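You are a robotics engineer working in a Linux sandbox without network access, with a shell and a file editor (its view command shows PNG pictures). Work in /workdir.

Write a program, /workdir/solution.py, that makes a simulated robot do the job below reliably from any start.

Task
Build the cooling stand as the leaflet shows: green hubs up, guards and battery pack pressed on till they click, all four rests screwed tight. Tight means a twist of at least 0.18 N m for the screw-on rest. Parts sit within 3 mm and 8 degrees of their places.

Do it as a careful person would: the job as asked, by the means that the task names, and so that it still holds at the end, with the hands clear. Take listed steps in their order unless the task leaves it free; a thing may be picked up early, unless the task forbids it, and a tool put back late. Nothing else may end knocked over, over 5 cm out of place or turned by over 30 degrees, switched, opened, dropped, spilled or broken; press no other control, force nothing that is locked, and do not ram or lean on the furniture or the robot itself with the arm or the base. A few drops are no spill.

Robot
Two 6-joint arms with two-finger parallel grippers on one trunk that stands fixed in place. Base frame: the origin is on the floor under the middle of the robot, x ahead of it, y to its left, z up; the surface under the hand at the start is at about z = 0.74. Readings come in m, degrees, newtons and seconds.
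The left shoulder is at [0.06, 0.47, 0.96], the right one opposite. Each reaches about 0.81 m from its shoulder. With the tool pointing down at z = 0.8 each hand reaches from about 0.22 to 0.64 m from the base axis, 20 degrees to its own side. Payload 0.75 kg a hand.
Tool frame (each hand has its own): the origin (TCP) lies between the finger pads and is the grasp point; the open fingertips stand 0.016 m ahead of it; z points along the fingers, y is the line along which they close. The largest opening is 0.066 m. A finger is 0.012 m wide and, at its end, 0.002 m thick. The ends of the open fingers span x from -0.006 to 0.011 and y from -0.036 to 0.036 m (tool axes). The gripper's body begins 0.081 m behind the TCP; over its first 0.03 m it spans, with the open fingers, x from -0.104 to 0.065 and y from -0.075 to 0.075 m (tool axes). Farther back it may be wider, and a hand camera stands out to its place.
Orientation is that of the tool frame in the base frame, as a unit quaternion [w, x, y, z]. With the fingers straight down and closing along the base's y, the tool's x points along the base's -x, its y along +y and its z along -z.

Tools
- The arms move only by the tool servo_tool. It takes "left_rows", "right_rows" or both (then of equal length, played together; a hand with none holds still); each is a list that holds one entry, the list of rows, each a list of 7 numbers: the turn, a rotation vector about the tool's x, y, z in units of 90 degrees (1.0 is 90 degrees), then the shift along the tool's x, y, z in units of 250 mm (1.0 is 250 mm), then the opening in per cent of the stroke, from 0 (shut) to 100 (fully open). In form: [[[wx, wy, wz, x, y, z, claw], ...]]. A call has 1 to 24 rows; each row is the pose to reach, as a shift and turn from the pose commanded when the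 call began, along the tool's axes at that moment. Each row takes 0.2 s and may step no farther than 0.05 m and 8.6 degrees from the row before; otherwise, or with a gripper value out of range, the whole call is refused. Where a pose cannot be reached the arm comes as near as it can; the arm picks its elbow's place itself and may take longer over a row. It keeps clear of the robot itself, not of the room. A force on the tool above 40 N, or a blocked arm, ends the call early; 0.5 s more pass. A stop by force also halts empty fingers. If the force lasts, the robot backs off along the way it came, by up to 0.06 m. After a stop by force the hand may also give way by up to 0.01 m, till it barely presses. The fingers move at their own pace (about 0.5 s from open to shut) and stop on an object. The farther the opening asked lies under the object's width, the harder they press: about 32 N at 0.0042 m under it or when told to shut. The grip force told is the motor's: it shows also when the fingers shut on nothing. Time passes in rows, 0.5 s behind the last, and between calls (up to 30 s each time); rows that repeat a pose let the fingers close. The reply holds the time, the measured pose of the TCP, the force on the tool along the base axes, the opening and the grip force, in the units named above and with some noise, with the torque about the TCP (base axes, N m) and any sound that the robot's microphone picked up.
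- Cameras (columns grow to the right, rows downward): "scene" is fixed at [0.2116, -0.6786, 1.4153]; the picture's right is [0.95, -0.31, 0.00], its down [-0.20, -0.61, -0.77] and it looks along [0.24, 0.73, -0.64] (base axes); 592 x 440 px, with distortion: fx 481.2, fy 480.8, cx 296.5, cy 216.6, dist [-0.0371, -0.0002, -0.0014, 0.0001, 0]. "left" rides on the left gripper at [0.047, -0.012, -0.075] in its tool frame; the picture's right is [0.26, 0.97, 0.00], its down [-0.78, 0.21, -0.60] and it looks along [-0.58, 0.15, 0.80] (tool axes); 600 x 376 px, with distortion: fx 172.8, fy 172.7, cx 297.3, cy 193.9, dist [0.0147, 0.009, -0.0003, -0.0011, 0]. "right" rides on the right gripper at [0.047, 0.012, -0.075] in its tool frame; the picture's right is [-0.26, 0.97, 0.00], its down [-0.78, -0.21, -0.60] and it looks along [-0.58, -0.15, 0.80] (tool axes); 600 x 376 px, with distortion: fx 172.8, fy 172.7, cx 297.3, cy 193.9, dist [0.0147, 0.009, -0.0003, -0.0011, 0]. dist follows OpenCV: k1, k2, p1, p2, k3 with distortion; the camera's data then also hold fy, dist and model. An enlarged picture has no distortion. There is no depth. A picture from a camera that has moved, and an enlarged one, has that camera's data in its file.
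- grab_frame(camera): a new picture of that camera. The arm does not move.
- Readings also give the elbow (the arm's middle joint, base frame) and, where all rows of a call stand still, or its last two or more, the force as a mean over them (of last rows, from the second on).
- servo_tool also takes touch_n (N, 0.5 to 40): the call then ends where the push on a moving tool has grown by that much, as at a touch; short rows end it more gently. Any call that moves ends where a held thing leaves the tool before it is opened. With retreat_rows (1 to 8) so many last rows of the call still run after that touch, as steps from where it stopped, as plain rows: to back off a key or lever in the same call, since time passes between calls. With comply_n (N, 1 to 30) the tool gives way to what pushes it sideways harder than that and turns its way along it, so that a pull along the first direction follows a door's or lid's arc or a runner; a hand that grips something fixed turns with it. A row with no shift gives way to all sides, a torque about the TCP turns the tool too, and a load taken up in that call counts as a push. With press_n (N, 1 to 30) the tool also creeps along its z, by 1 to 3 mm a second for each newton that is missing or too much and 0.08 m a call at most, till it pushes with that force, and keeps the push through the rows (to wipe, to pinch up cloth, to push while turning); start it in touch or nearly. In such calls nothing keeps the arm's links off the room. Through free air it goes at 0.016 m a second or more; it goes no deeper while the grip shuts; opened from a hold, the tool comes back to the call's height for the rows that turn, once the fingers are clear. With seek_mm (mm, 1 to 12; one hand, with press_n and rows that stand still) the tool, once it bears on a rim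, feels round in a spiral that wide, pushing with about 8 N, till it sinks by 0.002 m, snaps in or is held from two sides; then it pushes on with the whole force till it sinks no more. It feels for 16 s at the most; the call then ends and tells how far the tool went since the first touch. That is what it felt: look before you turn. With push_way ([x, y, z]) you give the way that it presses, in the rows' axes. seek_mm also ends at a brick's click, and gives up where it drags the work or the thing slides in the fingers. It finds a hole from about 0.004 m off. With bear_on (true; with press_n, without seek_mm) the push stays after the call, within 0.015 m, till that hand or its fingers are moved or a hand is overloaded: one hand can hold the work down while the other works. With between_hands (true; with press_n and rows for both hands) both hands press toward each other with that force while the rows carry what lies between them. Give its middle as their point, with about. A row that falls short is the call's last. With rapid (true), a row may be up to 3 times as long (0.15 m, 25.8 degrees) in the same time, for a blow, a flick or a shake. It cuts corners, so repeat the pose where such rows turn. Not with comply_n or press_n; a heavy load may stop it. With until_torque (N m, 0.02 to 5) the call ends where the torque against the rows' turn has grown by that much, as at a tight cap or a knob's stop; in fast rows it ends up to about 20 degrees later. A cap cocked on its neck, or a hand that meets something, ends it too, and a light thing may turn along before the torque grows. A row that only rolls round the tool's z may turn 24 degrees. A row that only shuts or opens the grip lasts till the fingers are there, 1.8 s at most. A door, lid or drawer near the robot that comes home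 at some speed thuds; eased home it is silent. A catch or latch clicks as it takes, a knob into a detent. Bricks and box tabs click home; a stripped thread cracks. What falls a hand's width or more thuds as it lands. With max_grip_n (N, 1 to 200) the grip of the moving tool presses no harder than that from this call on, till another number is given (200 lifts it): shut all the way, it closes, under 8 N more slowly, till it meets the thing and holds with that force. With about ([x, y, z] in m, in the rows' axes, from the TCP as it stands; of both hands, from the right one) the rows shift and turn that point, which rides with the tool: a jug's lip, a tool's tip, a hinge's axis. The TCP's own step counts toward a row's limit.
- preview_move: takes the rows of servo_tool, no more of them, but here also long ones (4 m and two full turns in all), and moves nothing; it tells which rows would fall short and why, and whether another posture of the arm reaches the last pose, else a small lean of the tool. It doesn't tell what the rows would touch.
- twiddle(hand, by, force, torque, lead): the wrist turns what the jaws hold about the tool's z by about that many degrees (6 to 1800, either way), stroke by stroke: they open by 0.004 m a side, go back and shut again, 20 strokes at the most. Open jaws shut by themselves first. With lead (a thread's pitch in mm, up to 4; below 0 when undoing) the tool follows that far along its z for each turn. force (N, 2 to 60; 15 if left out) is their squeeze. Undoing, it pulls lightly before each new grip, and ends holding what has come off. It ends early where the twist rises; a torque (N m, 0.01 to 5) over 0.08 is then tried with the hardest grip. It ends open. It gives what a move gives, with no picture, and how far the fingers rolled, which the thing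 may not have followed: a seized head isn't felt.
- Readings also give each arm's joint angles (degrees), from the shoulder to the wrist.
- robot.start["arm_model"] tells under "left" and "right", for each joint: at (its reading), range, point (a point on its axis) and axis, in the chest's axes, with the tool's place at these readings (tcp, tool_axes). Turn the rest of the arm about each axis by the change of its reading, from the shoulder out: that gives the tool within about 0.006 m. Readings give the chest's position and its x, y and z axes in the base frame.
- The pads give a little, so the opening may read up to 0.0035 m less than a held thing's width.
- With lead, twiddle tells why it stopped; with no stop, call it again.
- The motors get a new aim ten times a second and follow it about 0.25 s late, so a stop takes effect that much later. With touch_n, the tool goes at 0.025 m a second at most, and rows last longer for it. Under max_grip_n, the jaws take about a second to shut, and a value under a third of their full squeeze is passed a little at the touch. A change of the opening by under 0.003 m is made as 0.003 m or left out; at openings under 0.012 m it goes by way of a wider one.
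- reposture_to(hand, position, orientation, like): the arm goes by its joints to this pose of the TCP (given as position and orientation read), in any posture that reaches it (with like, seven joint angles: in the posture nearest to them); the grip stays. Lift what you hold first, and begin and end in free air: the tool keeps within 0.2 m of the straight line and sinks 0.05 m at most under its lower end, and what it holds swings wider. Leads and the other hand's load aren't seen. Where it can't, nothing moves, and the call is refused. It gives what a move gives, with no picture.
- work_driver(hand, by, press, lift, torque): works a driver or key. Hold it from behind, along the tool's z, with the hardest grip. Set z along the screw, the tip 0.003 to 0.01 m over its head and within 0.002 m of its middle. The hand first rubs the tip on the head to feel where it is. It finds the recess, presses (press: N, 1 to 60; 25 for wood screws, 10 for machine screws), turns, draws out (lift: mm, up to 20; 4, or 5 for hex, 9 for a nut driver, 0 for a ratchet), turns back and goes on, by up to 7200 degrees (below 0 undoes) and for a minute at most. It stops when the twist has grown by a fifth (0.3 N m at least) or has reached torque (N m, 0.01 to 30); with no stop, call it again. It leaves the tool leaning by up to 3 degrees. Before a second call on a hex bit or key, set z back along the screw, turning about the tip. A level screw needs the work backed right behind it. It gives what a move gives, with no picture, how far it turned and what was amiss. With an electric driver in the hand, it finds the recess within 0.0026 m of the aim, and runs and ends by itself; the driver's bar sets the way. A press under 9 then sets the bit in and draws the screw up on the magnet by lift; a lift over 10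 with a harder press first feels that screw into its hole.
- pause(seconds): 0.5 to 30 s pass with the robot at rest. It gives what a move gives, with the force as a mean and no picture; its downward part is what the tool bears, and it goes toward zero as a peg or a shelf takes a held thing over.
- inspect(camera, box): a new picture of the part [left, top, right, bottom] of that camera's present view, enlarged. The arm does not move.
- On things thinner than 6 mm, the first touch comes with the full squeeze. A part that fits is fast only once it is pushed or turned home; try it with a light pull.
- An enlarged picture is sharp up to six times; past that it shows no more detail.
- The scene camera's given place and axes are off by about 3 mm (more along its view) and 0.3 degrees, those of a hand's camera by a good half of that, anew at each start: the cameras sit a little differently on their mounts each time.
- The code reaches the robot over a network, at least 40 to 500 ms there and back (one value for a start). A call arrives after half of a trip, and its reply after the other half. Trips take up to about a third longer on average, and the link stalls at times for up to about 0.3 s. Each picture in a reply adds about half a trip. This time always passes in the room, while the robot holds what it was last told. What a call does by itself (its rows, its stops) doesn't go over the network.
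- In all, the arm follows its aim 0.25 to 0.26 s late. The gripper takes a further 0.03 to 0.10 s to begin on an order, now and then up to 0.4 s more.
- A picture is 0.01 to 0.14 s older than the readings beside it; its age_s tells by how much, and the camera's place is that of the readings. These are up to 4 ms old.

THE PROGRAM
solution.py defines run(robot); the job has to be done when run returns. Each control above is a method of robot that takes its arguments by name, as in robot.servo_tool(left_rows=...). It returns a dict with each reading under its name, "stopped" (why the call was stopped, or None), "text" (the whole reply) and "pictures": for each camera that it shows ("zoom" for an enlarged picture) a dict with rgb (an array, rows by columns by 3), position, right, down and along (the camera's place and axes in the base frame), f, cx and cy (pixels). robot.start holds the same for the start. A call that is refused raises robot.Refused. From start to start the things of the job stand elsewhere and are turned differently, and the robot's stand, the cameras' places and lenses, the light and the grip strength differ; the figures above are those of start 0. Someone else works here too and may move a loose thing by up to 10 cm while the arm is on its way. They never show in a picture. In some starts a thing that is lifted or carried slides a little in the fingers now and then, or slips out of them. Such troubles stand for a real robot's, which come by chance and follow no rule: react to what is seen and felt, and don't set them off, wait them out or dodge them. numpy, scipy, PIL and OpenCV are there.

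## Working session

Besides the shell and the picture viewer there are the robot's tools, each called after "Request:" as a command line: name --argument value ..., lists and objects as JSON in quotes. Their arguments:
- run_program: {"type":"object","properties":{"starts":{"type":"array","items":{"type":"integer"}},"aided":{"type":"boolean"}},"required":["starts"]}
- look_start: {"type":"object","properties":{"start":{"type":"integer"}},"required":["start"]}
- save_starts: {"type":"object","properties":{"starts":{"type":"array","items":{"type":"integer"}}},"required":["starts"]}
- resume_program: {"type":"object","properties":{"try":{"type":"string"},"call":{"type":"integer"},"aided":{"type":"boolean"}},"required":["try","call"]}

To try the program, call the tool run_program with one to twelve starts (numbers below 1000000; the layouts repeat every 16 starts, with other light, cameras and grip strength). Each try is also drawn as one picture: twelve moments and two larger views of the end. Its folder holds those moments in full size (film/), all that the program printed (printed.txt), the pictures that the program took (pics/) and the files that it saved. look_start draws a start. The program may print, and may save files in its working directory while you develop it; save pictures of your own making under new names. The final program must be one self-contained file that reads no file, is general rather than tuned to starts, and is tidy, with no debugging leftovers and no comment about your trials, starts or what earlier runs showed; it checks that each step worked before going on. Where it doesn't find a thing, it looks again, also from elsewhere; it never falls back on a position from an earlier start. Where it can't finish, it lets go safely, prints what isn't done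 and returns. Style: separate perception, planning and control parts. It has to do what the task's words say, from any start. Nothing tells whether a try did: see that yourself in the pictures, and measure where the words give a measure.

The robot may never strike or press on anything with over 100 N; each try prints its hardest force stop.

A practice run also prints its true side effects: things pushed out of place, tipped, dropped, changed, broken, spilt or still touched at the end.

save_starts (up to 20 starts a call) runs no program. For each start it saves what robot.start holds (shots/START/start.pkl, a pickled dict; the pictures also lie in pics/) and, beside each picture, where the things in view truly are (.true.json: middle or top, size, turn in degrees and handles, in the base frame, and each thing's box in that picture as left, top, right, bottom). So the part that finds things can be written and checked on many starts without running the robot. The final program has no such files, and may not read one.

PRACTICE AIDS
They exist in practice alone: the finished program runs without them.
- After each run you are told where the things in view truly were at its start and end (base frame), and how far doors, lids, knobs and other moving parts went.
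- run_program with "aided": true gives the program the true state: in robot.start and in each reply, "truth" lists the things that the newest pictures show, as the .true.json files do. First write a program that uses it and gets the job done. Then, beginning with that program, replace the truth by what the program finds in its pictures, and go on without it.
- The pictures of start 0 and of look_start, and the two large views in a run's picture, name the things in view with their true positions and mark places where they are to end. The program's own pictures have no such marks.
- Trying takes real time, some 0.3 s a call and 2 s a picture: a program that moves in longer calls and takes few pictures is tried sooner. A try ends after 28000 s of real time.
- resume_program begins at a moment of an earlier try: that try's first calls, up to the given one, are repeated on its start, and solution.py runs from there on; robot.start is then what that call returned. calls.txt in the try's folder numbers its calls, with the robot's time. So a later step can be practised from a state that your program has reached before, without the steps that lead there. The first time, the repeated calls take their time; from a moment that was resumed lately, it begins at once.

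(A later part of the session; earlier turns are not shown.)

```bash
cd /workdir && cat mk.sh && wc -l src/*.py && ls runs 2>/dev/null | tail -5; ls
```

```text
#!/bin/bash
# mk.sh experiment : builds solution.py from the sources, the recorder and one experiment
cd /workdir
if [ -z "$1" ]; then cat src/*.py > solution.py; else cat src/*.py dev/rec.py dev/state.py dev/x_$1.py > solution.py; fi
python3 -m py_compile solution.py && wc -l solution.py
   141 src/a_0base.py
    58 src/a_linkage.py
   288 src/b_shapes.py
   200 src/c_fit.py
    73 src/d_camera.py
   178 src/e_find.py
   364 src/g_plan.py
   143 src/m_arm.py
   327 src/n_hand.py
   160 src/s_survey.py
   161 src/w_job.py
    12 src/z_run.py
  2105 total
034_start27
034_start28
034_start29
034_start30
034_start31
__pycache__
dev
mk.sh
pics
runs
shots
solution.py
src
src_old1
src_old2
src_old3
start0
tools_truth.py
```

```bash
cd /workdir && cat src/w_job.py
```

```text
# ======================================================================================
# The job: the leaflet's steps
# ======================================================================================

def seats_for(shape, spots, top, tips):
    """Seats with the part's top at one height over the plate, on things whose tips are at another."""
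    return [Seat(shape, pose(spot + Z * top), tips - top + shape.height) for spot in spots]


SEATS = (seats_for(FILTER, BAYS, 8.7 * MM, PIN_HEIGHT)
         + seats_for(FAN, BAYS, 23.8 * MM, PIN_HEIGHT)
         + seats_for(GUARD, BAYS, 33 * MM, PIN_HEIGHT)
         + seats_for(BATTERY, [HOLDER], BATTERY_HEIGHT, HOLDER_HEIGHT)
         + seats_for(POST, STUDS, POST_HEIGHT, STUD_HEIGHT)
         + seats_for(REST, STUDS, POST_HEIGHT + REST_HEIGHT, STUD_HEIGHT))


class Builder:
    """Fills the seats one after the other, and starts a step anew where it went wrong."""

    SETBACKS, MOVES = 8, 20         # for one seat, at the most

    def __init__(self, bench):
        self.bench, self.layout = bench, bench.layout
        self.done = []
        self.move = None
        self.tips_due = self.tips_done = 0          # quarter turns of the battery pack

    def build(self):
        for seat in SEATS[len(self.done):]:
            setbacks = 0
            for _ in range(self.MOVES):
                try:
                    self.advance(seat)
                except Setback as setback:
                    print(f"{seat.shape.name}: {setback}")
                    note('setback', why=str(setback))
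                    setbacks += 1
                    self.recover(setback, (0, 0, 60, -60)[setbacks % 4])
                snapshot(self.bench, 'step', done=len(self.done))
                if seat in self.done or setbacks == self.SETBACKS:
                    break
            if seat not in self.done:
                raise Setback(f"a {seat.shape.name} could not be fitted")

    def occupant(self, seat):
        """The part in a seat. A rest that is found on its stud may have caught the thread, so it stays there."""
        for part in self.layout.parts:
            offset = (inverse(self.layout.plate) @ part.place - seat.place)[:3, 3]
            if part.shape is seat.shape is REST and np.linalg.norm(offset[:2]) < 3 * MM and offset[2] < 7.5 * MM:
                part.seat = seat
            if part.seat is seat:
                return part
        return None

    def advance(self, seat):
        """One move toward filling a seat."""
        if self.tips_due and self.layout.loose(BATTERY):
            self.tip_over(self.layout.loose(BATTERY)[0])
        part = self.occupant(seat) or self.fetch(seat)
        if part.seat is not seat:
            return
        if seat.shape is REST:
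            stroke = plan_stroke(self.bench.linkages, Obstacles(self.layout, part), part.place[:3, 3])
            if stroke is None:
                raise Setback("there is no room to turn it")
            note('strokeplan', side=stroke.side, length=stroke.length, lean=angle_between(stroke.grip.tool[:3, 2], -Z))
            self.bench.use(stroke.side).screw(part, stroke)
        self.done.append(seat)

    def tip_over(self, part):
        """The battery pack looks alike on all four sides but clicks in with only one of them down."""
        self.tips_done, self.tips_due, way = self.tips_due, 0, -Z
        for _ in range(self.tips_done):
            self.move = move = plan_tipping(self.bench.linkages, self.layout, part, way)
            if move is None:
                raise Setback("there is no room to tip it over")
            note('plan', shape='battery pack', side=move.side, final=move.final, cost=move.cost, at=move.part.middle / MM, lean=angle_between(move.put[:3, 2], -Z), q=self.bench.linkages[move.side].angles(move.put))
            hand = self.bench.use(move.side)
            hand.pick(move)
            hand.set_down(move.put, move.grip)
            part.place = pose((*part.middle[:2], BOARD_TOP + BATTERY_HEIGHT), level(part.place)[:3, :3])
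            way = (move.put @ inverse(move.pick))[:3, 2] * (1, 1, 0)

    def fetch(self, seat):
        """Take a loose part to a seat, or to a better place to take it from. One on the stand goes first."""
        layout = self.layout
        parts = layout.loose(seat.shape)
        fallen = [part for part in parts if layout.over_plate(part.middle) and not layout.doubtful(part)]
        move = plan_move(self.bench.linkages, layout, fallen, seat) or plan_move(self.bench.linkages, layout, parts, seat)
        if move is None:
            raise Setback("none can be taken" if parts else "none is to be seen")
        self.move, hand = move, self.bench.use(move.side)
        note('plan', shape=seat.shape.name, side=move.side, final=move.final, cost=move.cost, at=move.part.middle / MM, lean=angle_between(move.put[:3, 2], -Z), q=self.bench.linkages[move.side].angles(move.put))
        hand.pick(move)
        if seat.shape is BATTERY and hand.arm.opening < BATTERY_SLIM:
            self.tips_due = 1
            raise Setback("it lies on its side")
        if move.final:
            self.fit(hand, seat)
        else:
            hand.set_down(move.put, move.grip)
        return move.part

    def fit(self, hand, seat):
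        """Put the held part into its seat, and see that it is there."""
        part, shape = hand.part, seat.shape
        try:
            goal = hand.thread(seat)
        except Setback:
            if not hand.clicked:
                raise
        if shape in (GUARD, BATTERY):
            hand.press()
            if not hand.clicked:
                if shape is BATTERY and hand.sight(goal)[1] < 2 * MM:
                    self.tips_due = 1 if self.tips_done == 2 else 2
                raise Setback("it did not click")
        if shape is REST:
            hand.start_thread(seat)
        if hand.clicked:
            part.seat = seat
        hand.release()
        hand.arm.rise(0.04)
        fit = hand.examine(part, pose(Z * 5.3 * MM * (shape is REST)) @ seat.place)
        note('seated', shape=shape.name, score=fit.score, count=fit.count, off=(fit.place - seat.place)[:3, 3] / MM)
        if not hand.clicked and (fit.score < 0.35 or gap(fit.place, seat.place)[0] > (7.5 if shape is REST else 2.2) * MM):
            raise Setback("it does not sit in its place")
        part.seat, part.place = seat, self.layout.plate @ level(fit.place, None if shape is REST else seat.place[2, 3])

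    def free_hands(self):
        for hand in self.bench.hands.values():
            for _ in range(0 if hand.parked else 3):
                with suppress(Setback):
                    hand.get_clear(self.move)
                    break

    def recover(self, setback, roll):
        """Free the hands, and look what has become of things."""
        bench, layout = self.bench, self.layout
        tool = next((hand.arm.tool for hand in bench.hands.values() if not hand.parked), layout.plate)
        layout.failures.append(tool)
        self.free_hands()
        with suppress(Setback):
            if isinstance(setback, PlateAstray):
                bench.regain_plate()
            bench.review(tool[:3, 3], roll)
        bench.search(tool[:3, 3], roll)

    def finish(self):
        """Let go, take the hands away, and tell what is not done."""
        if self.layout.board is not None and any(hand.part or not hand.arm.claw for hand in self.bench.hands.values()):
            self.free_hands()
        for hand in self.bench.hands.values():
            with suppress(Setback):
                hand.park()
        left = [seat.shape.name for seat in SEATS if seat not in self.done]
        print("Not done: " + ", ".join(f"{left.count(name)} x {name}" for name in dict.fromkeys(left))
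              if left else "The cooling stand is built.")
```

```bash
cd /workdir && cat src/n_hand.py
```

```text
# ======================================================================================
# Control: a hand's skills
# ======================================================================================

class Hand:
    """An arm and its camera at work on the table."""

    def __init__(self, robot, side, layout):
        self.side, self.layout = side, layout
        self.arm = Arm(robot, side)
        self.camera = HandCamera(robot, self.arm)
        self.linkage = self.arm.linkage
        self.parked = False
        self.part = self.grip = None           # what the fingers hold, and how as last seen
        self.trust = 0.0                       # how clearly that was seen

    @property
    def holds(self):
        return self.part is not None and self.arm.opening > self.grip.width - 5 * MM

    @property
    def clicked(self):
        return "snap" in self.arm.sounds or "click" in self.arm.sounds

    # ---- getting about

    def swing_to(self, tool):
        """Go to a pose by the joints alone; for moves high over the table."""
        self.parked = False
        self.arm.follow([self.linkage.angles(tool)], 0.04)

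    def travel(self, tool):
        """Go to a pose over the top of everything."""
        self.parked = False
        arm = self.arm
        route = plan_route(self.linkage, Obstacles(self.layout, self.part), arm.tool, tool,
                           max(arm.opening, arm.claw), self.grip.load if self.part else ())
        arm.follow(route, 0.032 if self.part else 0.042)

    def park(self):
        if not self.parked:
            home = pose(self.linkage.shoulder + (0.21, 0, 0.04), DOWN)
            (self.swing_to if self.layout.board is None else self.travel)(home)
            self.parked = True

    # ---- looking

    def spot(self, part, radius):
        """Look at a loose part and bring its place up to date. Gives the place as seen, or None."""
        layout, shape = self.layout, part.shape
        view = self.camera.look(part.middle, 0.06)
        leeway = (8, 5, 0.5 if shape is POST and abs(part.place[2, 2]) > 0.99 else 4, 8)
        others = layout.solids(part, part.middle)
        if layout.floor(part.middle) == TABLE_TOP:
            others.append(layout.board)
        fit = search_shape(view, shape, [part.place], leeway, radius, others)
        if fit.score < 0.4:
            return None
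        part.place = layout.grounded(shape, fit.place)
        return settled(shape, fit.place)

    def check_hold(self, *also):
        """See how the part lies in the fingers, in a picture that also shows some other points."""
        part, tool = self.part, self.arm.tool
        part.place = tool @ inverse(self.grip.tool)
        if not self.holds:
            raise Setback("it has slipped out")
        view = self.camera.look([part.middle, *also], 0.075 if also else 0.06)
        fit = find_held(view, part.shape, part.place, tool, self.trust)
        if fit.score < 0.35:
            raise Setback("it does not lie right in the fingers")
        part.place, self.trust = fit.place, fit.score
        self.grip = replace(self.grip, tool=inverse(fit.place) @ tool)
        return view

    def check_plate(self, view, near, part=None):
        """Bring the plate's place up to date, most exactly near a point; a part may stand in the way."""
        layout = self.layout
        stand, others, pivot = layout.stand(part), part.solids if part else (), carry(inverse(layout.plate), near)
        fit = fit_shape(view, stand, layout.plate, (3, 1, 0.25, 1), 8, others, pivot)
        if fit.score < 0.6:
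            wide = search_shape(view, stand, [layout.plate], (10, 1, 0.25, 4), 15 * MM, others, pivot)
            fit = wide if wide.score > fit.score + 0.1 else fit
        if fit.count > 20:
            if fit.score < 0.4:
                raise PlateAstray("the plate is not where it was")
            layout.move_plate(turn(spin_of(swing(fit.place[:3, 2], Z)), near) @ fit.place)

    def examine(self, part, place):
        """Look at a part that should be at a place on the plate. The fit is in the plate's frame, too."""
        layout, shape = self.layout, part.shape
        part.place = layout.plate @ place
        view = self.camera.look(part.middle, 0.07)
        self.check_plate(view, part.middle, part)
        fit = fit_shape(view, shape, layout.plate @ place, (1, 2, 1 if shape.period else 0.3, 1.5), 8,
                        layout.solids(part, part.middle))
        part.place = fit.place
        return replace(fit, place=inverse(layout.plate) @ fit.place)

    # ---- taking and letting go

    def pick(self, move):
        """Come down on a part in two steps, aiming anew at each, and lift it."""
        arm, part, grip = self.arm, move.part, move.grip
        part.place = move.pick @ inverse(grip.tool)
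        arm.claw = min(grip.width + PICK_SPARE, WIDEST)
        self.travel(pose(Z * 0.05) @ move.pick)
        for radius, height, speed in ((12 * MM, 0.016, 0.012), (4 * MM, 0, 0.005)):
            place = self.spot(part, radius)
            if place is None:
                self.layout.parts.remove(part)
                raise Setback("it is not where it was")
            tool = place @ grip.tool
            if gap(tool, move.pick)[0] > 8 * MM and crowding(Obstacles(self.layout, part), tool, arm.claw) > 10:
                raise Setback("there is no room for the fingers")
            arm.go(pose(Z * height) @ tool, speed)
        self.land(tool, (2 * MM, 2 * MM, 1 * MM))
        self.part, self.grip, self.trust = part, replace(grip, tool=inverse(place) @ arm.tool), 0.0
        arm.shut()
        note('picked', opening=arm.opening, err=(arm.tool - place @ grip.tool)[:3, 3] / MM)
        if not self.holds or arm.opening > grip.width + 2.5 * MM:
            self.lose()
            raise Setback("the fingers did not get hold of it")
        off_middle = carry(inverse(self.grip.tool), part.shape.middle)[1]
        self.grip = replace(grip, tool=self.grip.tool @ pose(Y * off_middle))
        arm.sounds = ""
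        arm.rise(0.05)
        self.check_hold()

    def land(self, tool, tolerance):
        """Edge closer to a pose till the tool is within the tolerance along x, y and z."""
        for _ in range(3):
            if (np.abs(self.arm.tool - tool)[:3, 3] > tolerance).any():
                self.arm.go(tool, 0.004)

    def release(self):
        arm, part = self.arm, self.part
        part.place = arm.tool @ inverse(self.grip.tool)
        self.part = None
        arm.open(min(self.grip.width + PUT_SPARE, WIDEST))

    def lose(self):
        """Forget the part that the fingers were to hold: it has to be looked for."""
        self.layout.parts.remove(self.part)
        self.part = None

    def set_down(self, tool, grip):
        """Put the held part on the board, where a tool pose and a grip would have it."""
        part, goal = self.part, tool @ inverse(grip.tool)
        self.travel(pose(Z * 0.05) @ tool)
        with suppress(Setback):
            self.check_hold()
        if not self.holds:
            raise Setback("it has slipped out")
        exact = goal @ self.grip.tool
        if gap(exact, tool)[1] < 10 and awkwardness(self.linkage, exact) < np.inf:
            tool = exact
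        lowest = [carry(place, part.shape.wire)[:, 2].min() for place in (goal, tool @ inverse(self.grip.tool))]
        with suppress(Setback):
            self.arm.go(pose(Z * (lowest[0] - lowest[1] - 2 * MM)) @ tool, 0.008, free=False)
        self.release()
        part.place = self.layout.grounded(part.shape, part.place)
        self.arm.rise(0.05)

    def get_clear(self, move):
        """End up empty and over the things. A part that is still held is put aside, or else put back."""
        arm = self.arm
        if self.holds:
            arm.rise(0.05)
            tool = plan_put_aside(self.linkage, self.layout, self.part, self.grip)
            self.set_down(*((move.pick, move.grip) if tool is None else (tool, self.grip)))
            return
        if self.part:
            self.lose()
        if not arm.claw:
            arm.open(min(arm.opening + PUT_SPARE, WIDEST))
        arm.rise(0.04)

    # ---- fitting

    def tool_over(self, goal, height):
        """The tool pose that has the held part so high over a goal in the plate's frame."""
        return pose(Z * height) @ self.layout.plate @ goal @ self.grip.tool

    def sight(self, goal):
        """How far the held part's holes are beside those at a goal, and how high over them."""
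        shape = self.part.shape
        middle = carry(self.layout.plate @ goal, shape.middle)
        self.check_plate(self.check_hold(middle), middle, self.part)
        holes = np.array([(-1, 1, 0), (1, -1, 0)]) * np.minimum([*shape.half, 0], 20 * MM) * bool(shape.period)
        holes = holes - Z * shape.height
        miss = carry(self.part.place, holes) - carry(self.layout.plate @ goal, holes)
        note('miss', err=miss / MM, tilt=spin_of(swing(Z, self.part.place[:3, 2])), f=self.arm.force)
        return np.linalg.norm(miss[:, :2], axis=1).max(), miss[:, 2].mean()

    def has_entered(self, seat, goal):
        """Whether the held part has come down past the tips of its pins, stud or holder."""
        miss, height = self.sight(goal)
        depth = seat.entry - height
        note('probe', below=depth / MM, miss=miss / MM)
        least = 3.3 * MM if seat.shape is REST else 2.2 * MM
        return self.clicked or depth > 4.3 * MM or (depth > least and miss < 1.6 * MM)

    def thread(self, seat):
        """Bring the held part over its pins, stud or holder and let it down as far as it goes by itself.

        Where it comes to rest on their tips, it is nudged toward its place. Later tries aim a little
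        to each side in turn, in case sight is off.
        """
        arm, layout = self.arm, self.layout
        place = layout.plate @ seat.place
        _, tool = best_stance(self.linkage, Obstacles(layout, self.part), self.grip, place, PUT_SPARE)
        if tool is None:
            raise Setback("it lies askew in the fingers")
        goal = inverse(layout.plate) @ tool @ inverse(self.grip.tool)
        low = max(seat.entry - 8 * MM, -3 * MM)
        self.travel(self.tool_over(goal, seat.entry + 0.018))
        self.sight(goal)
        for side in (0 * X, 0 * X, X, -X, Y, -Y):
            aim = pose(side * 1 * MM) @ goal
            for _ in range(5):
                arm.go(self.tool_over(aim, seat.entry + 3 * MM), 0.005)
                if self.sight(aim)[0] < 0.9 * MM:
                    break
            arm.go(pose(Z * (self.tool_over(aim, low) - arm.tool)[2, 3]) @ arm.tool, 0.004, free=False)
            if not self.has_entered(seat, goal):
                arm.go(self.tool_over(aim, max(low, seat.entry - 5 * MM)), 0.004, free=False)
                if not self.has_entered(seat, goal):
                    continue
            if seat.entry > 11 * MM:
                arm.go(self.tool_over(goal, -2 * MM), 0.006, free=False)
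            return goal
        raise Setback("it would not go on")

    def press(self):
        """Push the held part down harder and harder till it clicks."""
        with suppress(Setback):
            for force in (8, 12, 15, 18, 20):
                if not self.clicked:
                    self.arm.bear(-Z * force)
                    note('press', F=force, f=self.arm.force, heard=self.arm.sounds)
            self.arm.bear(-Z)

    # ---- screwing

    def twist(self, top, angle, drift=0.0, speed=0.045):
        """Turn clockwise about the upright through a point, with a drift on top. Gives the twist in N m."""
        arm, start = self.arm, self.arm.tool
        drift = drift - Z * THREAD_PITCH * angle / 360
        arm.follow([self.linkage.angles(pose(drift * share) @ turn(-Z * angle * share, top) @ start)
                    for share in np.linspace(0, 1, int(angle / 8) + 2)[1:]], speed, free=False)
        return arm.strain[5] / -arm.tool[2, 2]

    def start_thread(self, seat):
        """Give the held rest its first turn, as far as there is room, bearing on it lightly."""
        arm, top = self.arm, carry(self.layout.plate, seat.place[:3, 3])
        obstacles = Obstacles(self.layout, self.part)
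        angle = 0
        while angle < 120 and room_to_turn(self.linkage, obstacles, turn(-Z * (angle + 5), top) @ arm.tool,
                                           self.grip.width + PUT_SPARE):
            angle += 5
        if angle:
            with suppress(Setback):
                self.twist(top, angle, -Z * 4 * MM)

    def tighten(self, top, room):
        """Turn on in small steps for as long as the rest resists. Gives the angle and the twist at each step."""
        step, twists = 4, []
        while len(twists) < 2 or (max(twists) > SNUG_TWIST and sorted(twists)[-2] < TIGHT_TWIST
                                  and step * len(twists) < min(room, 36)):
            twists.append(self.twist(top, step))
        note('tighten', tw=np.array(twists) * 100, op=self.arm.opening)
        return step * len(twists), np.array(twists)

    def screw(self, part, stroke):
        """Run a rest down its stud, stroke by stroke, till it has twice been felt to be tight.

        A light grip runs it down and slips when it meets the post. Each stroke near the end begins
        with a try under a firm grip, which still slips before the thread could strip.
        """
        arm, layout, seat = self.arm, self.layout, part.seat
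        height = (inverse(layout.plate) @ part.place - seat.place)[2, 3]
        light, firm = 10, 23 + angle_between(stroke.grip.tool[:3, 2], -Z) / 10
        speed = 0.11 if stroke.length > 200 else 0.07
        drift, proofs = np.zeros(3), 0

        def top():
            return carry(layout.plate, seat.place[:3, 3] + Z * height)

        arm.claw = wide = stroke.grip.width + PICK_SPARE
        self.travel(pose(Z * 0.035) @ stroke.tool(top()))
        arm.go(pose(Z * 0.015) @ stroke.tool(top()), 0.012)
        for count in range(int(9 * 360 / stroke.length) + 6):
            before = top()
            fit = self.examine(part, pose(Z * height) @ seat.place)
            if fit.score < 0.3:
                layout.parts.remove(part)
                raise Setback("it does not show on its stud")
            height += 0.7 * ((fit.place - seat.place)[2, 3] - height)
            if count:       # lean against what dragged the plate along in the last stroke
                drift = np.clip(0.9 * drift - 0.6 * (top() - before) * (1, 1, 0), -3 * MM, 3 * MM)
            self.land(stroke.tool(top()), (1.5 * MM, 1.5 * MM, 2 * MM))
            note('stroke', h=height / MM, top=top() / MM, off=(arm.tool - stroke.tool(top()))[:3, 3] / MM, drift=drift / MM)
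            done, twists, last_turns = 0, np.zeros(1), height < 1 * MM
            if last_turns:
                arm.shut(firm)
                done, twists = self.tighten(top(), stroke.length)
            proofs += (twists > TIGHT_TWIST).sum()
            if proofs > 1:
                note('tight', twist=twists.max())
                arm.open(wide)
                arm.rise(0.04)
                return
            if twists.max() > SNUG_TWIST:
                firm = min(firm + 3, 32)
            else:
                arm.shut(light)
                angle = min(stroke.length - done, 200 if last_turns else 360)
                self.twist(top(), angle, drift - Z * 3 * MM * (height > 4.5 * MM), speed)
                note('turned', done=done + angle, f=arm.force, op=arm.opening)
                done, height = done + angle, max(height - THREAD_PITCH * angle / 360, -1 * MM)
            arm.open(wide)
            arm.follow([self.linkage.angles(stroke.tool(top(), angle))
                        for angle in np.linspace(done, 0, int(done / 8) + 2)], speed + 0.015)
        raise Setback("it does not come tight")
```

```bash
cd /workdir && cat src/a_0base.py src/a_linkage.py src/m_arm.py src/z_run.py
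```

```text
"""Builds the cooling stand: filters, fans, guards, battery pack, spacer posts, screw-on rests.

The file has five parts: geometry, the shapes of the things, perception, planning and control.
The job that strings them together comes last. Lengths are in metres and angles in degrees;
a pose is a 4 x 4 matrix.
"""
import itertools
from contextlib import suppress
from dataclasses import dataclass, replace
from functools import cache, cached_property

import cv2
import numpy as np
from scipy.optimize import least_squares
from scipy.spatial import ConvexHull
from scipy.spatial.transform import Rotation

# ======================================================================================
# Geometry
# ======================================================================================

MM = 0.001
X, Y, Z = np.eye(3)
DOWN = np.diag([-1.0, 1.0, -1.0])        # a tool that points down and closes along y


def unit(v):
    v = np.asarray(v, float)
    return v / np.maximum(np.linalg.norm(v, axis=-1, keepdims=True), 1e-12)


def spin(vector):
    """Rotation matrix of a rotation vector in degrees."""
    return cv2.Rodrigues(np.radians(np.asarray(vector, float)))[0]


def spin_of(rotation):
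    """Rotation vector, in degrees, of a rotation matrix."""
    return Rotation.from_matrix(rotation[:3, :3]).as_rotvec(degrees=True)


def pose(position=(0, 0, 0), rotation=None):
    result = np.eye(4)
    result[:3, 3] = position
    if rotation is not None:
        result[:3, :3] = rotation
    return result


def turn(vector, about=(0, 0, 0)):
    """The motion that turns by a rotation vector about a point."""
    rotation = spin(vector)
    return pose(np.asarray(about) - rotation @ about, rotation)


def inverse(p):
    return pose(-p[:3, :3].T @ p[:3, 3], p[:3, :3].T)


def carry(p, points):
    return np.asarray(points) @ p[:3, :3].T + p[:3, 3]


def blend(a, b, share):
    """The pose that lies the given share of the way from a to b."""
    rotation = spin(share * spin_of(b[:3, :3] @ a[:3, :3].T)) @ a[:3, :3]
    return pose(a[:3, 3] + share * (b[:3, 3] - a[:3, 3]), rotation)


def gap(a, b):
    """Distance and angle between two poses."""
    return np.linalg.norm(a[:3, 3] - b[:3, 3]), np.linalg.norm(spin_of(a[:3, :3].T @ b[:3, :3]))


def angle_between(a, b):
    return np.degrees(np.arccos(np.clip(unit(a) @ unit(b), -1, 1)))


def swing(a, b):
    """The least rotation that takes direction a to direction b."""
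    return spin(unit(np.cross(a, b)) * angle_between(a, b))


def level(place, z=None):
    """The pose set upright, and at another height if one is given."""
    return pose([*place[:2, 3], place[2, 3] if z is None else z], swing(place[:3, 2], Z) @ place[:3, :3])


def wrap(angle, period=360.0):
    return (angle + period / 2) % period - period / 2


def heading(direction):
    return np.degrees(np.arctan2(direction[1], direction[0]))


def compass(angle):
    """Level unit vectors with the given headings."""
    a = np.radians(angle)
    return np.stack([np.cos(a), np.sin(a), np.zeros_like(a)], axis=-1)


class Solid:
    """A convex body: the hull of some corners."""

    def __init__(self, corners, planes=None):
        self.corners = np.asarray(corners, float)
        if planes is None:
            planes = np.unique(ConvexHull(self.corners).equations.round(7), axis=0)
        self.planes = planes

    def at(self, p):
        return Solid(carry(p, self.corners), self.planes @ inverse(p))

    def depth(self, points):
        """About how far each point lies outside the body; below zero inside."""
        return (points @ self.planes[:, :3].T + self.planes[:, 3]).max(axis=1)

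    def wire(self, step):
        """Points along the edges."""
        faces = ConvexHull(self.corners).simplices
        pairs = self.corners[np.unique(np.sort(faces[:, [0, 1, 1, 2, 2, 0]].reshape(-1, 2)), axis=0)]
        points = np.vstack([np.linspace(a, b, int(np.linalg.norm(b - a) / step) + 2) for a, b in pairs])
        return points[np.unique((points / step * 2).round(), axis=0, return_index=True)[1]]

    def hides(self, points, grow=0.0):
        """Which of the points cannot be seen from the origin for this body."""
        rate = points @ self.planes[:, :3].T
        cut = (grow - self.planes[:, 3]) / np.where(np.abs(rate) < 1e-12, 1e-12, rate)
        enter = np.where(rate < 0, cut, 0.0).max(axis=1)
        leave = np.where(rate >= 0, cut, 1.0).min(axis=1)
        return enter < leave


def box(low, high):
    return Solid(list(itertools.product(*zip(low, high))))


def drum(x, y, radius, bottom, top):
    rim = compass(np.arange(0, 360, 30.0)) * radius + [x, y, 0]
    return Solid(np.vstack([rim + Z * bottom, rim + Z * top]))


def about(axis, angle):
    """Rotation matrix of a turn about one of the coordinate axes."""
    return spin(axis * angle)


class Linkage:
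    """One arm's joints: waist, shoulder, elbow, forearm roll, wrist pitch and wrist roll."""

    UPPER, FORE, HAND = np.array([0.06, 0.0, 0.3]), 0.3, 0.2
    REACH = 0.81
    STRAIGHT = np.degrees(np.arctan2(UPPER[0], UPPER[2]))         # the elbow's angle at full stretch

    def __init__(self, start, side):
        model = start["arm_model"][side]
        self.shoulder = np.add(start["chest position"], model["point"][1])
        self.low, self.high = np.delete(model["range"], 2, axis=0).T

    def joints(self, q):
        """A point on each joint's axis, the axes, and the tool's pose."""
        waist = about(Z, q[0])
        fore = waist @ about(Y, q[1] + q[2])
        rolled = fore @ about(Z, q[3])
        hand = rolled @ about(Y, q[4]) @ about(Z, q[5])
        elbow = self.shoulder + waist @ about(Y, q[1]) @ self.UPPER
        wrist = elbow + fore[:, 2] * self.FORE
        return (np.array([self.shoulder, self.shoulder, elbow, wrist, wrist, wrist]),
                np.array([Z, waist[:, 1], waist[:, 1], fore[:, 2], rolled[:, 1], hand[:, 2]]),
                pose(wrist + hand[:, 2] * self.HAND, hand))

    def tool(self, q):
        return self.joints(q)[2]

    def jacobian(self, q):
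        """The TCP's shift and turn for a radian of each joint."""
        points, axes, tool = self.joints(q)
        return np.c_[np.cross(axes, tool[:3, 3] - points), axes].T

    def weight(self, q):
        """The torque of the arm's own weight about each joint."""
        points, axes, tool = self.joints(q)
        shoulder, elbow, wrist = points[1:4]
        links = (((shoulder + elbow) / 2, 7.8, 2), ((elbow + wrist) / 2, 7.3, 3), ((wrist + tool[:3, 3]) / 2, 8.8, 6))
        return sum((np.cross(middle - points, -newtons * Z) * axes).sum(axis=1) * (np.arange(6) < carriers)
                   for middle, newtons, carriers in links)

    def angles(self, tool):
        """The joint angles for a tool pose; out of reach, the elbow comes out straight."""
        x, y, z = tool[:3, 3] - tool[:3, 2] * self.HAND - self.shoulder
        upper = np.linalg.norm(self.UPPER)
        bend = np.arccos(np.clip((x * x + y * y + z * z - upper ** 2 - self.FORE ** 2)
                                 / (2 * upper * self.FORE), -1, 1))
        pitch = np.arctan2(np.hypot(x, y), z) - np.arctan2(self.FORE * np.sin(bend), upper + self.FORE * np.cos(bend))
        waist = heading((x, y))
        m = (about(Z, waist) @ about(Y, np.degrees(pitch + bend))).T @ tool[:3, :3]
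        return np.array([waist, np.degrees(pitch) - self.STRAIGHT, np.degrees(bend) + self.STRAIGHT,
                         heading(m[:, 2]), angle_between(m[:, 2], Z), heading((-m[2, 0], m[2, 1]))])


# ======================================================================================
# Control: one arm
# ======================================================================================

class Setback(Exception):
    """A step did not work."""


class PlateAstray(Setback):
    """The plate does not show where it was."""


class Arm:
    """Drives one arm by its joints, making up for their softness and friction.

    A soft joint comes to rest short of its aim, by its friction and load over its stiffness, so
    each row leads the wanted angle by that much. The robot doesn't tell the pose it was last
    commanded, from which the rows count; it is estimated from the readings.
    """

    STIFFNESS = np.array([45, 135, 150, 25, 50, 10]) * np.pi / 180          # N m for a degree
    SAG = np.array([0, 0.11, 0.11, 0.35, 0.35, 0])                          # degrees for a N m of weight
    DRAG = np.array([0.15, 0.15, 0.38, 0.2, 0.27, 0.15])                    # degrees
    LIFT_DRAG, SINK_DRAG = 0.12, 0.042                                      # the shoulder's, for a N m
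    TORQUE_NOISE = np.array([0.3, 0.3, 0.2, 0.03, 0.04, 0.03])              # N m
    JITTER = np.array([0.06, 0.17, 0.3, 0.15, 0.3, 0.13])                   # degrees, of the motors' aims
    STROKE = 0.0665
    TRUST = 0.15
    ROWS = 24

    def __init__(self, robot, side):
        self.robot, self.side = robot, side
        self.linkage = Linkage(robot.start, side)
        self.offsets = np.zeros(6)             # true joint angles less the read ones
        self.claw = WIDEST                     # the opening that is asked for
        self.sounds = ""
        self.read(robot.start)
        self.aim = self.q + self.lead(self.q, np.zeros(6))

    def read(self, reply):
        def value(name):
            return np.asarray(reply[f"{self.side}_{name}"], float)
        self.sounds += str(reply.get("heard") or "")
        self.read_tool = pose(value("position"), Rotation.from_quat(np.roll(value("orientation"), -1)).as_matrix())
        # The joints and the pose are both rounded; together they tell the angles more finely.
        mirror = -1 if self.side == "left" else 1
        q = np.delete(value("joint angles"), 2) * [mirror, 1, 1, mirror, 1, mirror]
        points, axes, tool = self.linkage.joints(q)
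        miss = np.r_[(self.read_tool[:3, 3] - tool[:3, 3]) / (2.5 * MM), spin_of(self.read_tool @ inverse(tool))]
        jacobian = self.linkage.jacobian(q) * np.repeat([np.radians(1) / (2.5 * MM), 1], 3)[:, None]
        self.q = q + np.linalg.solve(jacobian.T @ jacobian + np.eye(6), jacobian.T @ miss)
        self.force, self.torque = value("wrist_force"), value("torque")
        self.strain = -np.c_[np.cross(axes, points[3] - points), axes] @ np.r_[self.force, self.torque]
        self.opening = float(value("opening"))

    @property
    def tool(self):
        """Where the tool truly is."""
        return self.linkage.tool(self.q + self.offsets)

    def lead(self, q, way):
        """How far ahead of its angle each joint's aim must lie, when it moves that way (-1 to 1)."""
        weight = self.linkage.weight(q)
        drag = self.DRAG.copy()
        drag[1] += abs(weight[1]) * (self.LIFT_DRAG if way[1] < 0 else self.SINK_DRAG)
        return drag * way - self.SAG * weight

    def estimate_aim(self, moved, trust, free):
        """Bring the commanded pose in line with the readings."""
        implied = self.q + self.lead(self.q, np.zeros(6)) + self.strain / self.STIFFNESS
        doubt = (self.TORQUE_NOISE / self.STIFFNESS) ** 2
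        if free:
            way = np.sign(moved) * (np.abs(moved) > 2 * self.JITTER)
            by_drag = self.q + self.lead(self.q, way)
            drag_doubt = np.where(way == 0, self.lead(self.q, np.ones(6)) - self.lead(self.q, -np.ones(6)),
                                  0.5 * self.DRAG + 0.1) ** 2 / 4
            implied = (implied * drag_doubt + by_drag * doubt) / (doubt + drag_doubt)
        self.aim = self.aim + (implied - self.aim) * trust

    def send(self, steps, **options):
        """One call, with rows given as poses relative to the last commanded one."""
        claw = float(np.clip(100 * self.claw / self.STROKE, 0, 100))
        rows = [np.r_[spin_of(step) / 90, step[:3, 3] / 0.25, claw].tolist() for step in steps]
        if any(distance > 0.048 or angle > 8.4 for distance, angle in map(gap, [np.eye(4), *steps], steps)):
            options["rapid"] = True
        try:
            reply = self.robot.servo_tool(**{f"{self.side}_rows": [rows]}, **options)
        except self.robot.Refused as refusal:
            raise Setback(f"a move was refused: {refusal}") from refusal
        self.read(reply)
        if reply["stopped"]:
            self.aim = self.q
            if "commanded pose is now the measured one" not in reply["stopped"]:
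                self.estimate_aim(None, 1.0, False)
            raise Setback(reply["stopped"])

    def play(self, aims, trust=TRUST, free=True):
        """Send joint aims as rows. free tells that the tool touches nothing fixed."""
        for chunk in np.array_split(aims, -(-len(aims) // self.ROWS)):
            origin, before = inverse(self.linkage.tool(self.aim)), self.q
            self.send([origin @ self.linkage.tool(aim) for aim in chunk])
            self.aim = chunk[-1]
            self.estimate_aim(self.q - before, trust, free)

    def follow(self, path, speed, free=True):
        """Go through true joint angles, easing in and out; speed is the TCP's, in m for a row."""
        knots = np.vstack([self.q, np.asarray(path) - self.offsets])
        if knots[-1, 2] < 20 or (knots[-1] < self.linkage.low).any() or (knots[-1] > self.linkage.high).any():
            raise Setback("a pose is out of reach")
        lengths = [max(distance, angle * 0.006, np.abs(b - a).max() * 0.003, 1e-9) for a, b in zip(knots, knots[1:])
                   for distance, angle in [gap(self.linkage.tool(a), self.linkage.tool(b))]]
        marks = np.r_[0, np.cumsum(lengths)]
        count = int(np.ceil(min(1.5 * marks[-1] / speed, marks[-1] / speed + 2))) + 1
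        paces = np.minimum(np.minimum(np.arange(count) + 0.5, np.arange(count)[::-1] + 0.5), 3)
        along = marks[-1] * np.r_[0, np.cumsum(paces)] / paces.sum()
        wanted = np.array([np.interp(along, marks, column) for column in knots.T]).T
        segments = np.clip(np.searchsorted(marks, along[1:]) - 1, 0, len(lengths) - 1)
        ways = np.clip(np.diff(knots, axis=0)[segments] / (0.3 * self.DRAG), -1, 1)
        self.play([q + self.lead(q, way) for q, way in zip(wanted[1:], ways)], free=free)

    def go(self, tool, speed, free=True):
        """Go to a true tool pose along a straight line."""
        self.follow(straight(self.linkage, self.tool, tool), speed, free)

    def rise(self, height):
        self.go(drawn_in(self.linkage, pose(Z * height) @ self.tool, 24), 0.012)

    def open(self, opening):
        self.claw = opening
        self.send([np.eye(4)])

    def shut(self, squeeze=200):
        self.claw = 0.0
        self.send([np.eye(4)], max_grip_n=squeeze)

    def bear(self, force):
        """Push on what the tool touches with a force, given in the base frame, by straining the joints."""
        torque = self.linkage.jacobian(self.q + self.offsets)[:3].T @ force
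        aim = self.q + self.lead(self.q, np.clip(torque / self.TORQUE_NOISE, -1, 1)) + torque / self.STIFFNESS
        count = int(gap(self.linkage.tool(self.aim), self.linkage.tool(aim))[0] / 0.012) + 2
        self.play([*np.linspace(self.aim, aim, count)[1:], aim], 0.0, False)


def run(robot):
    bench = Bench(robot)
    builder = Builder(bench)
    try:
        bench.calibrate()
        bench.survey()
        builder.build()
    except Setback as setback:
        print(f"Stopped: {setback}")
    builder.finish()
```

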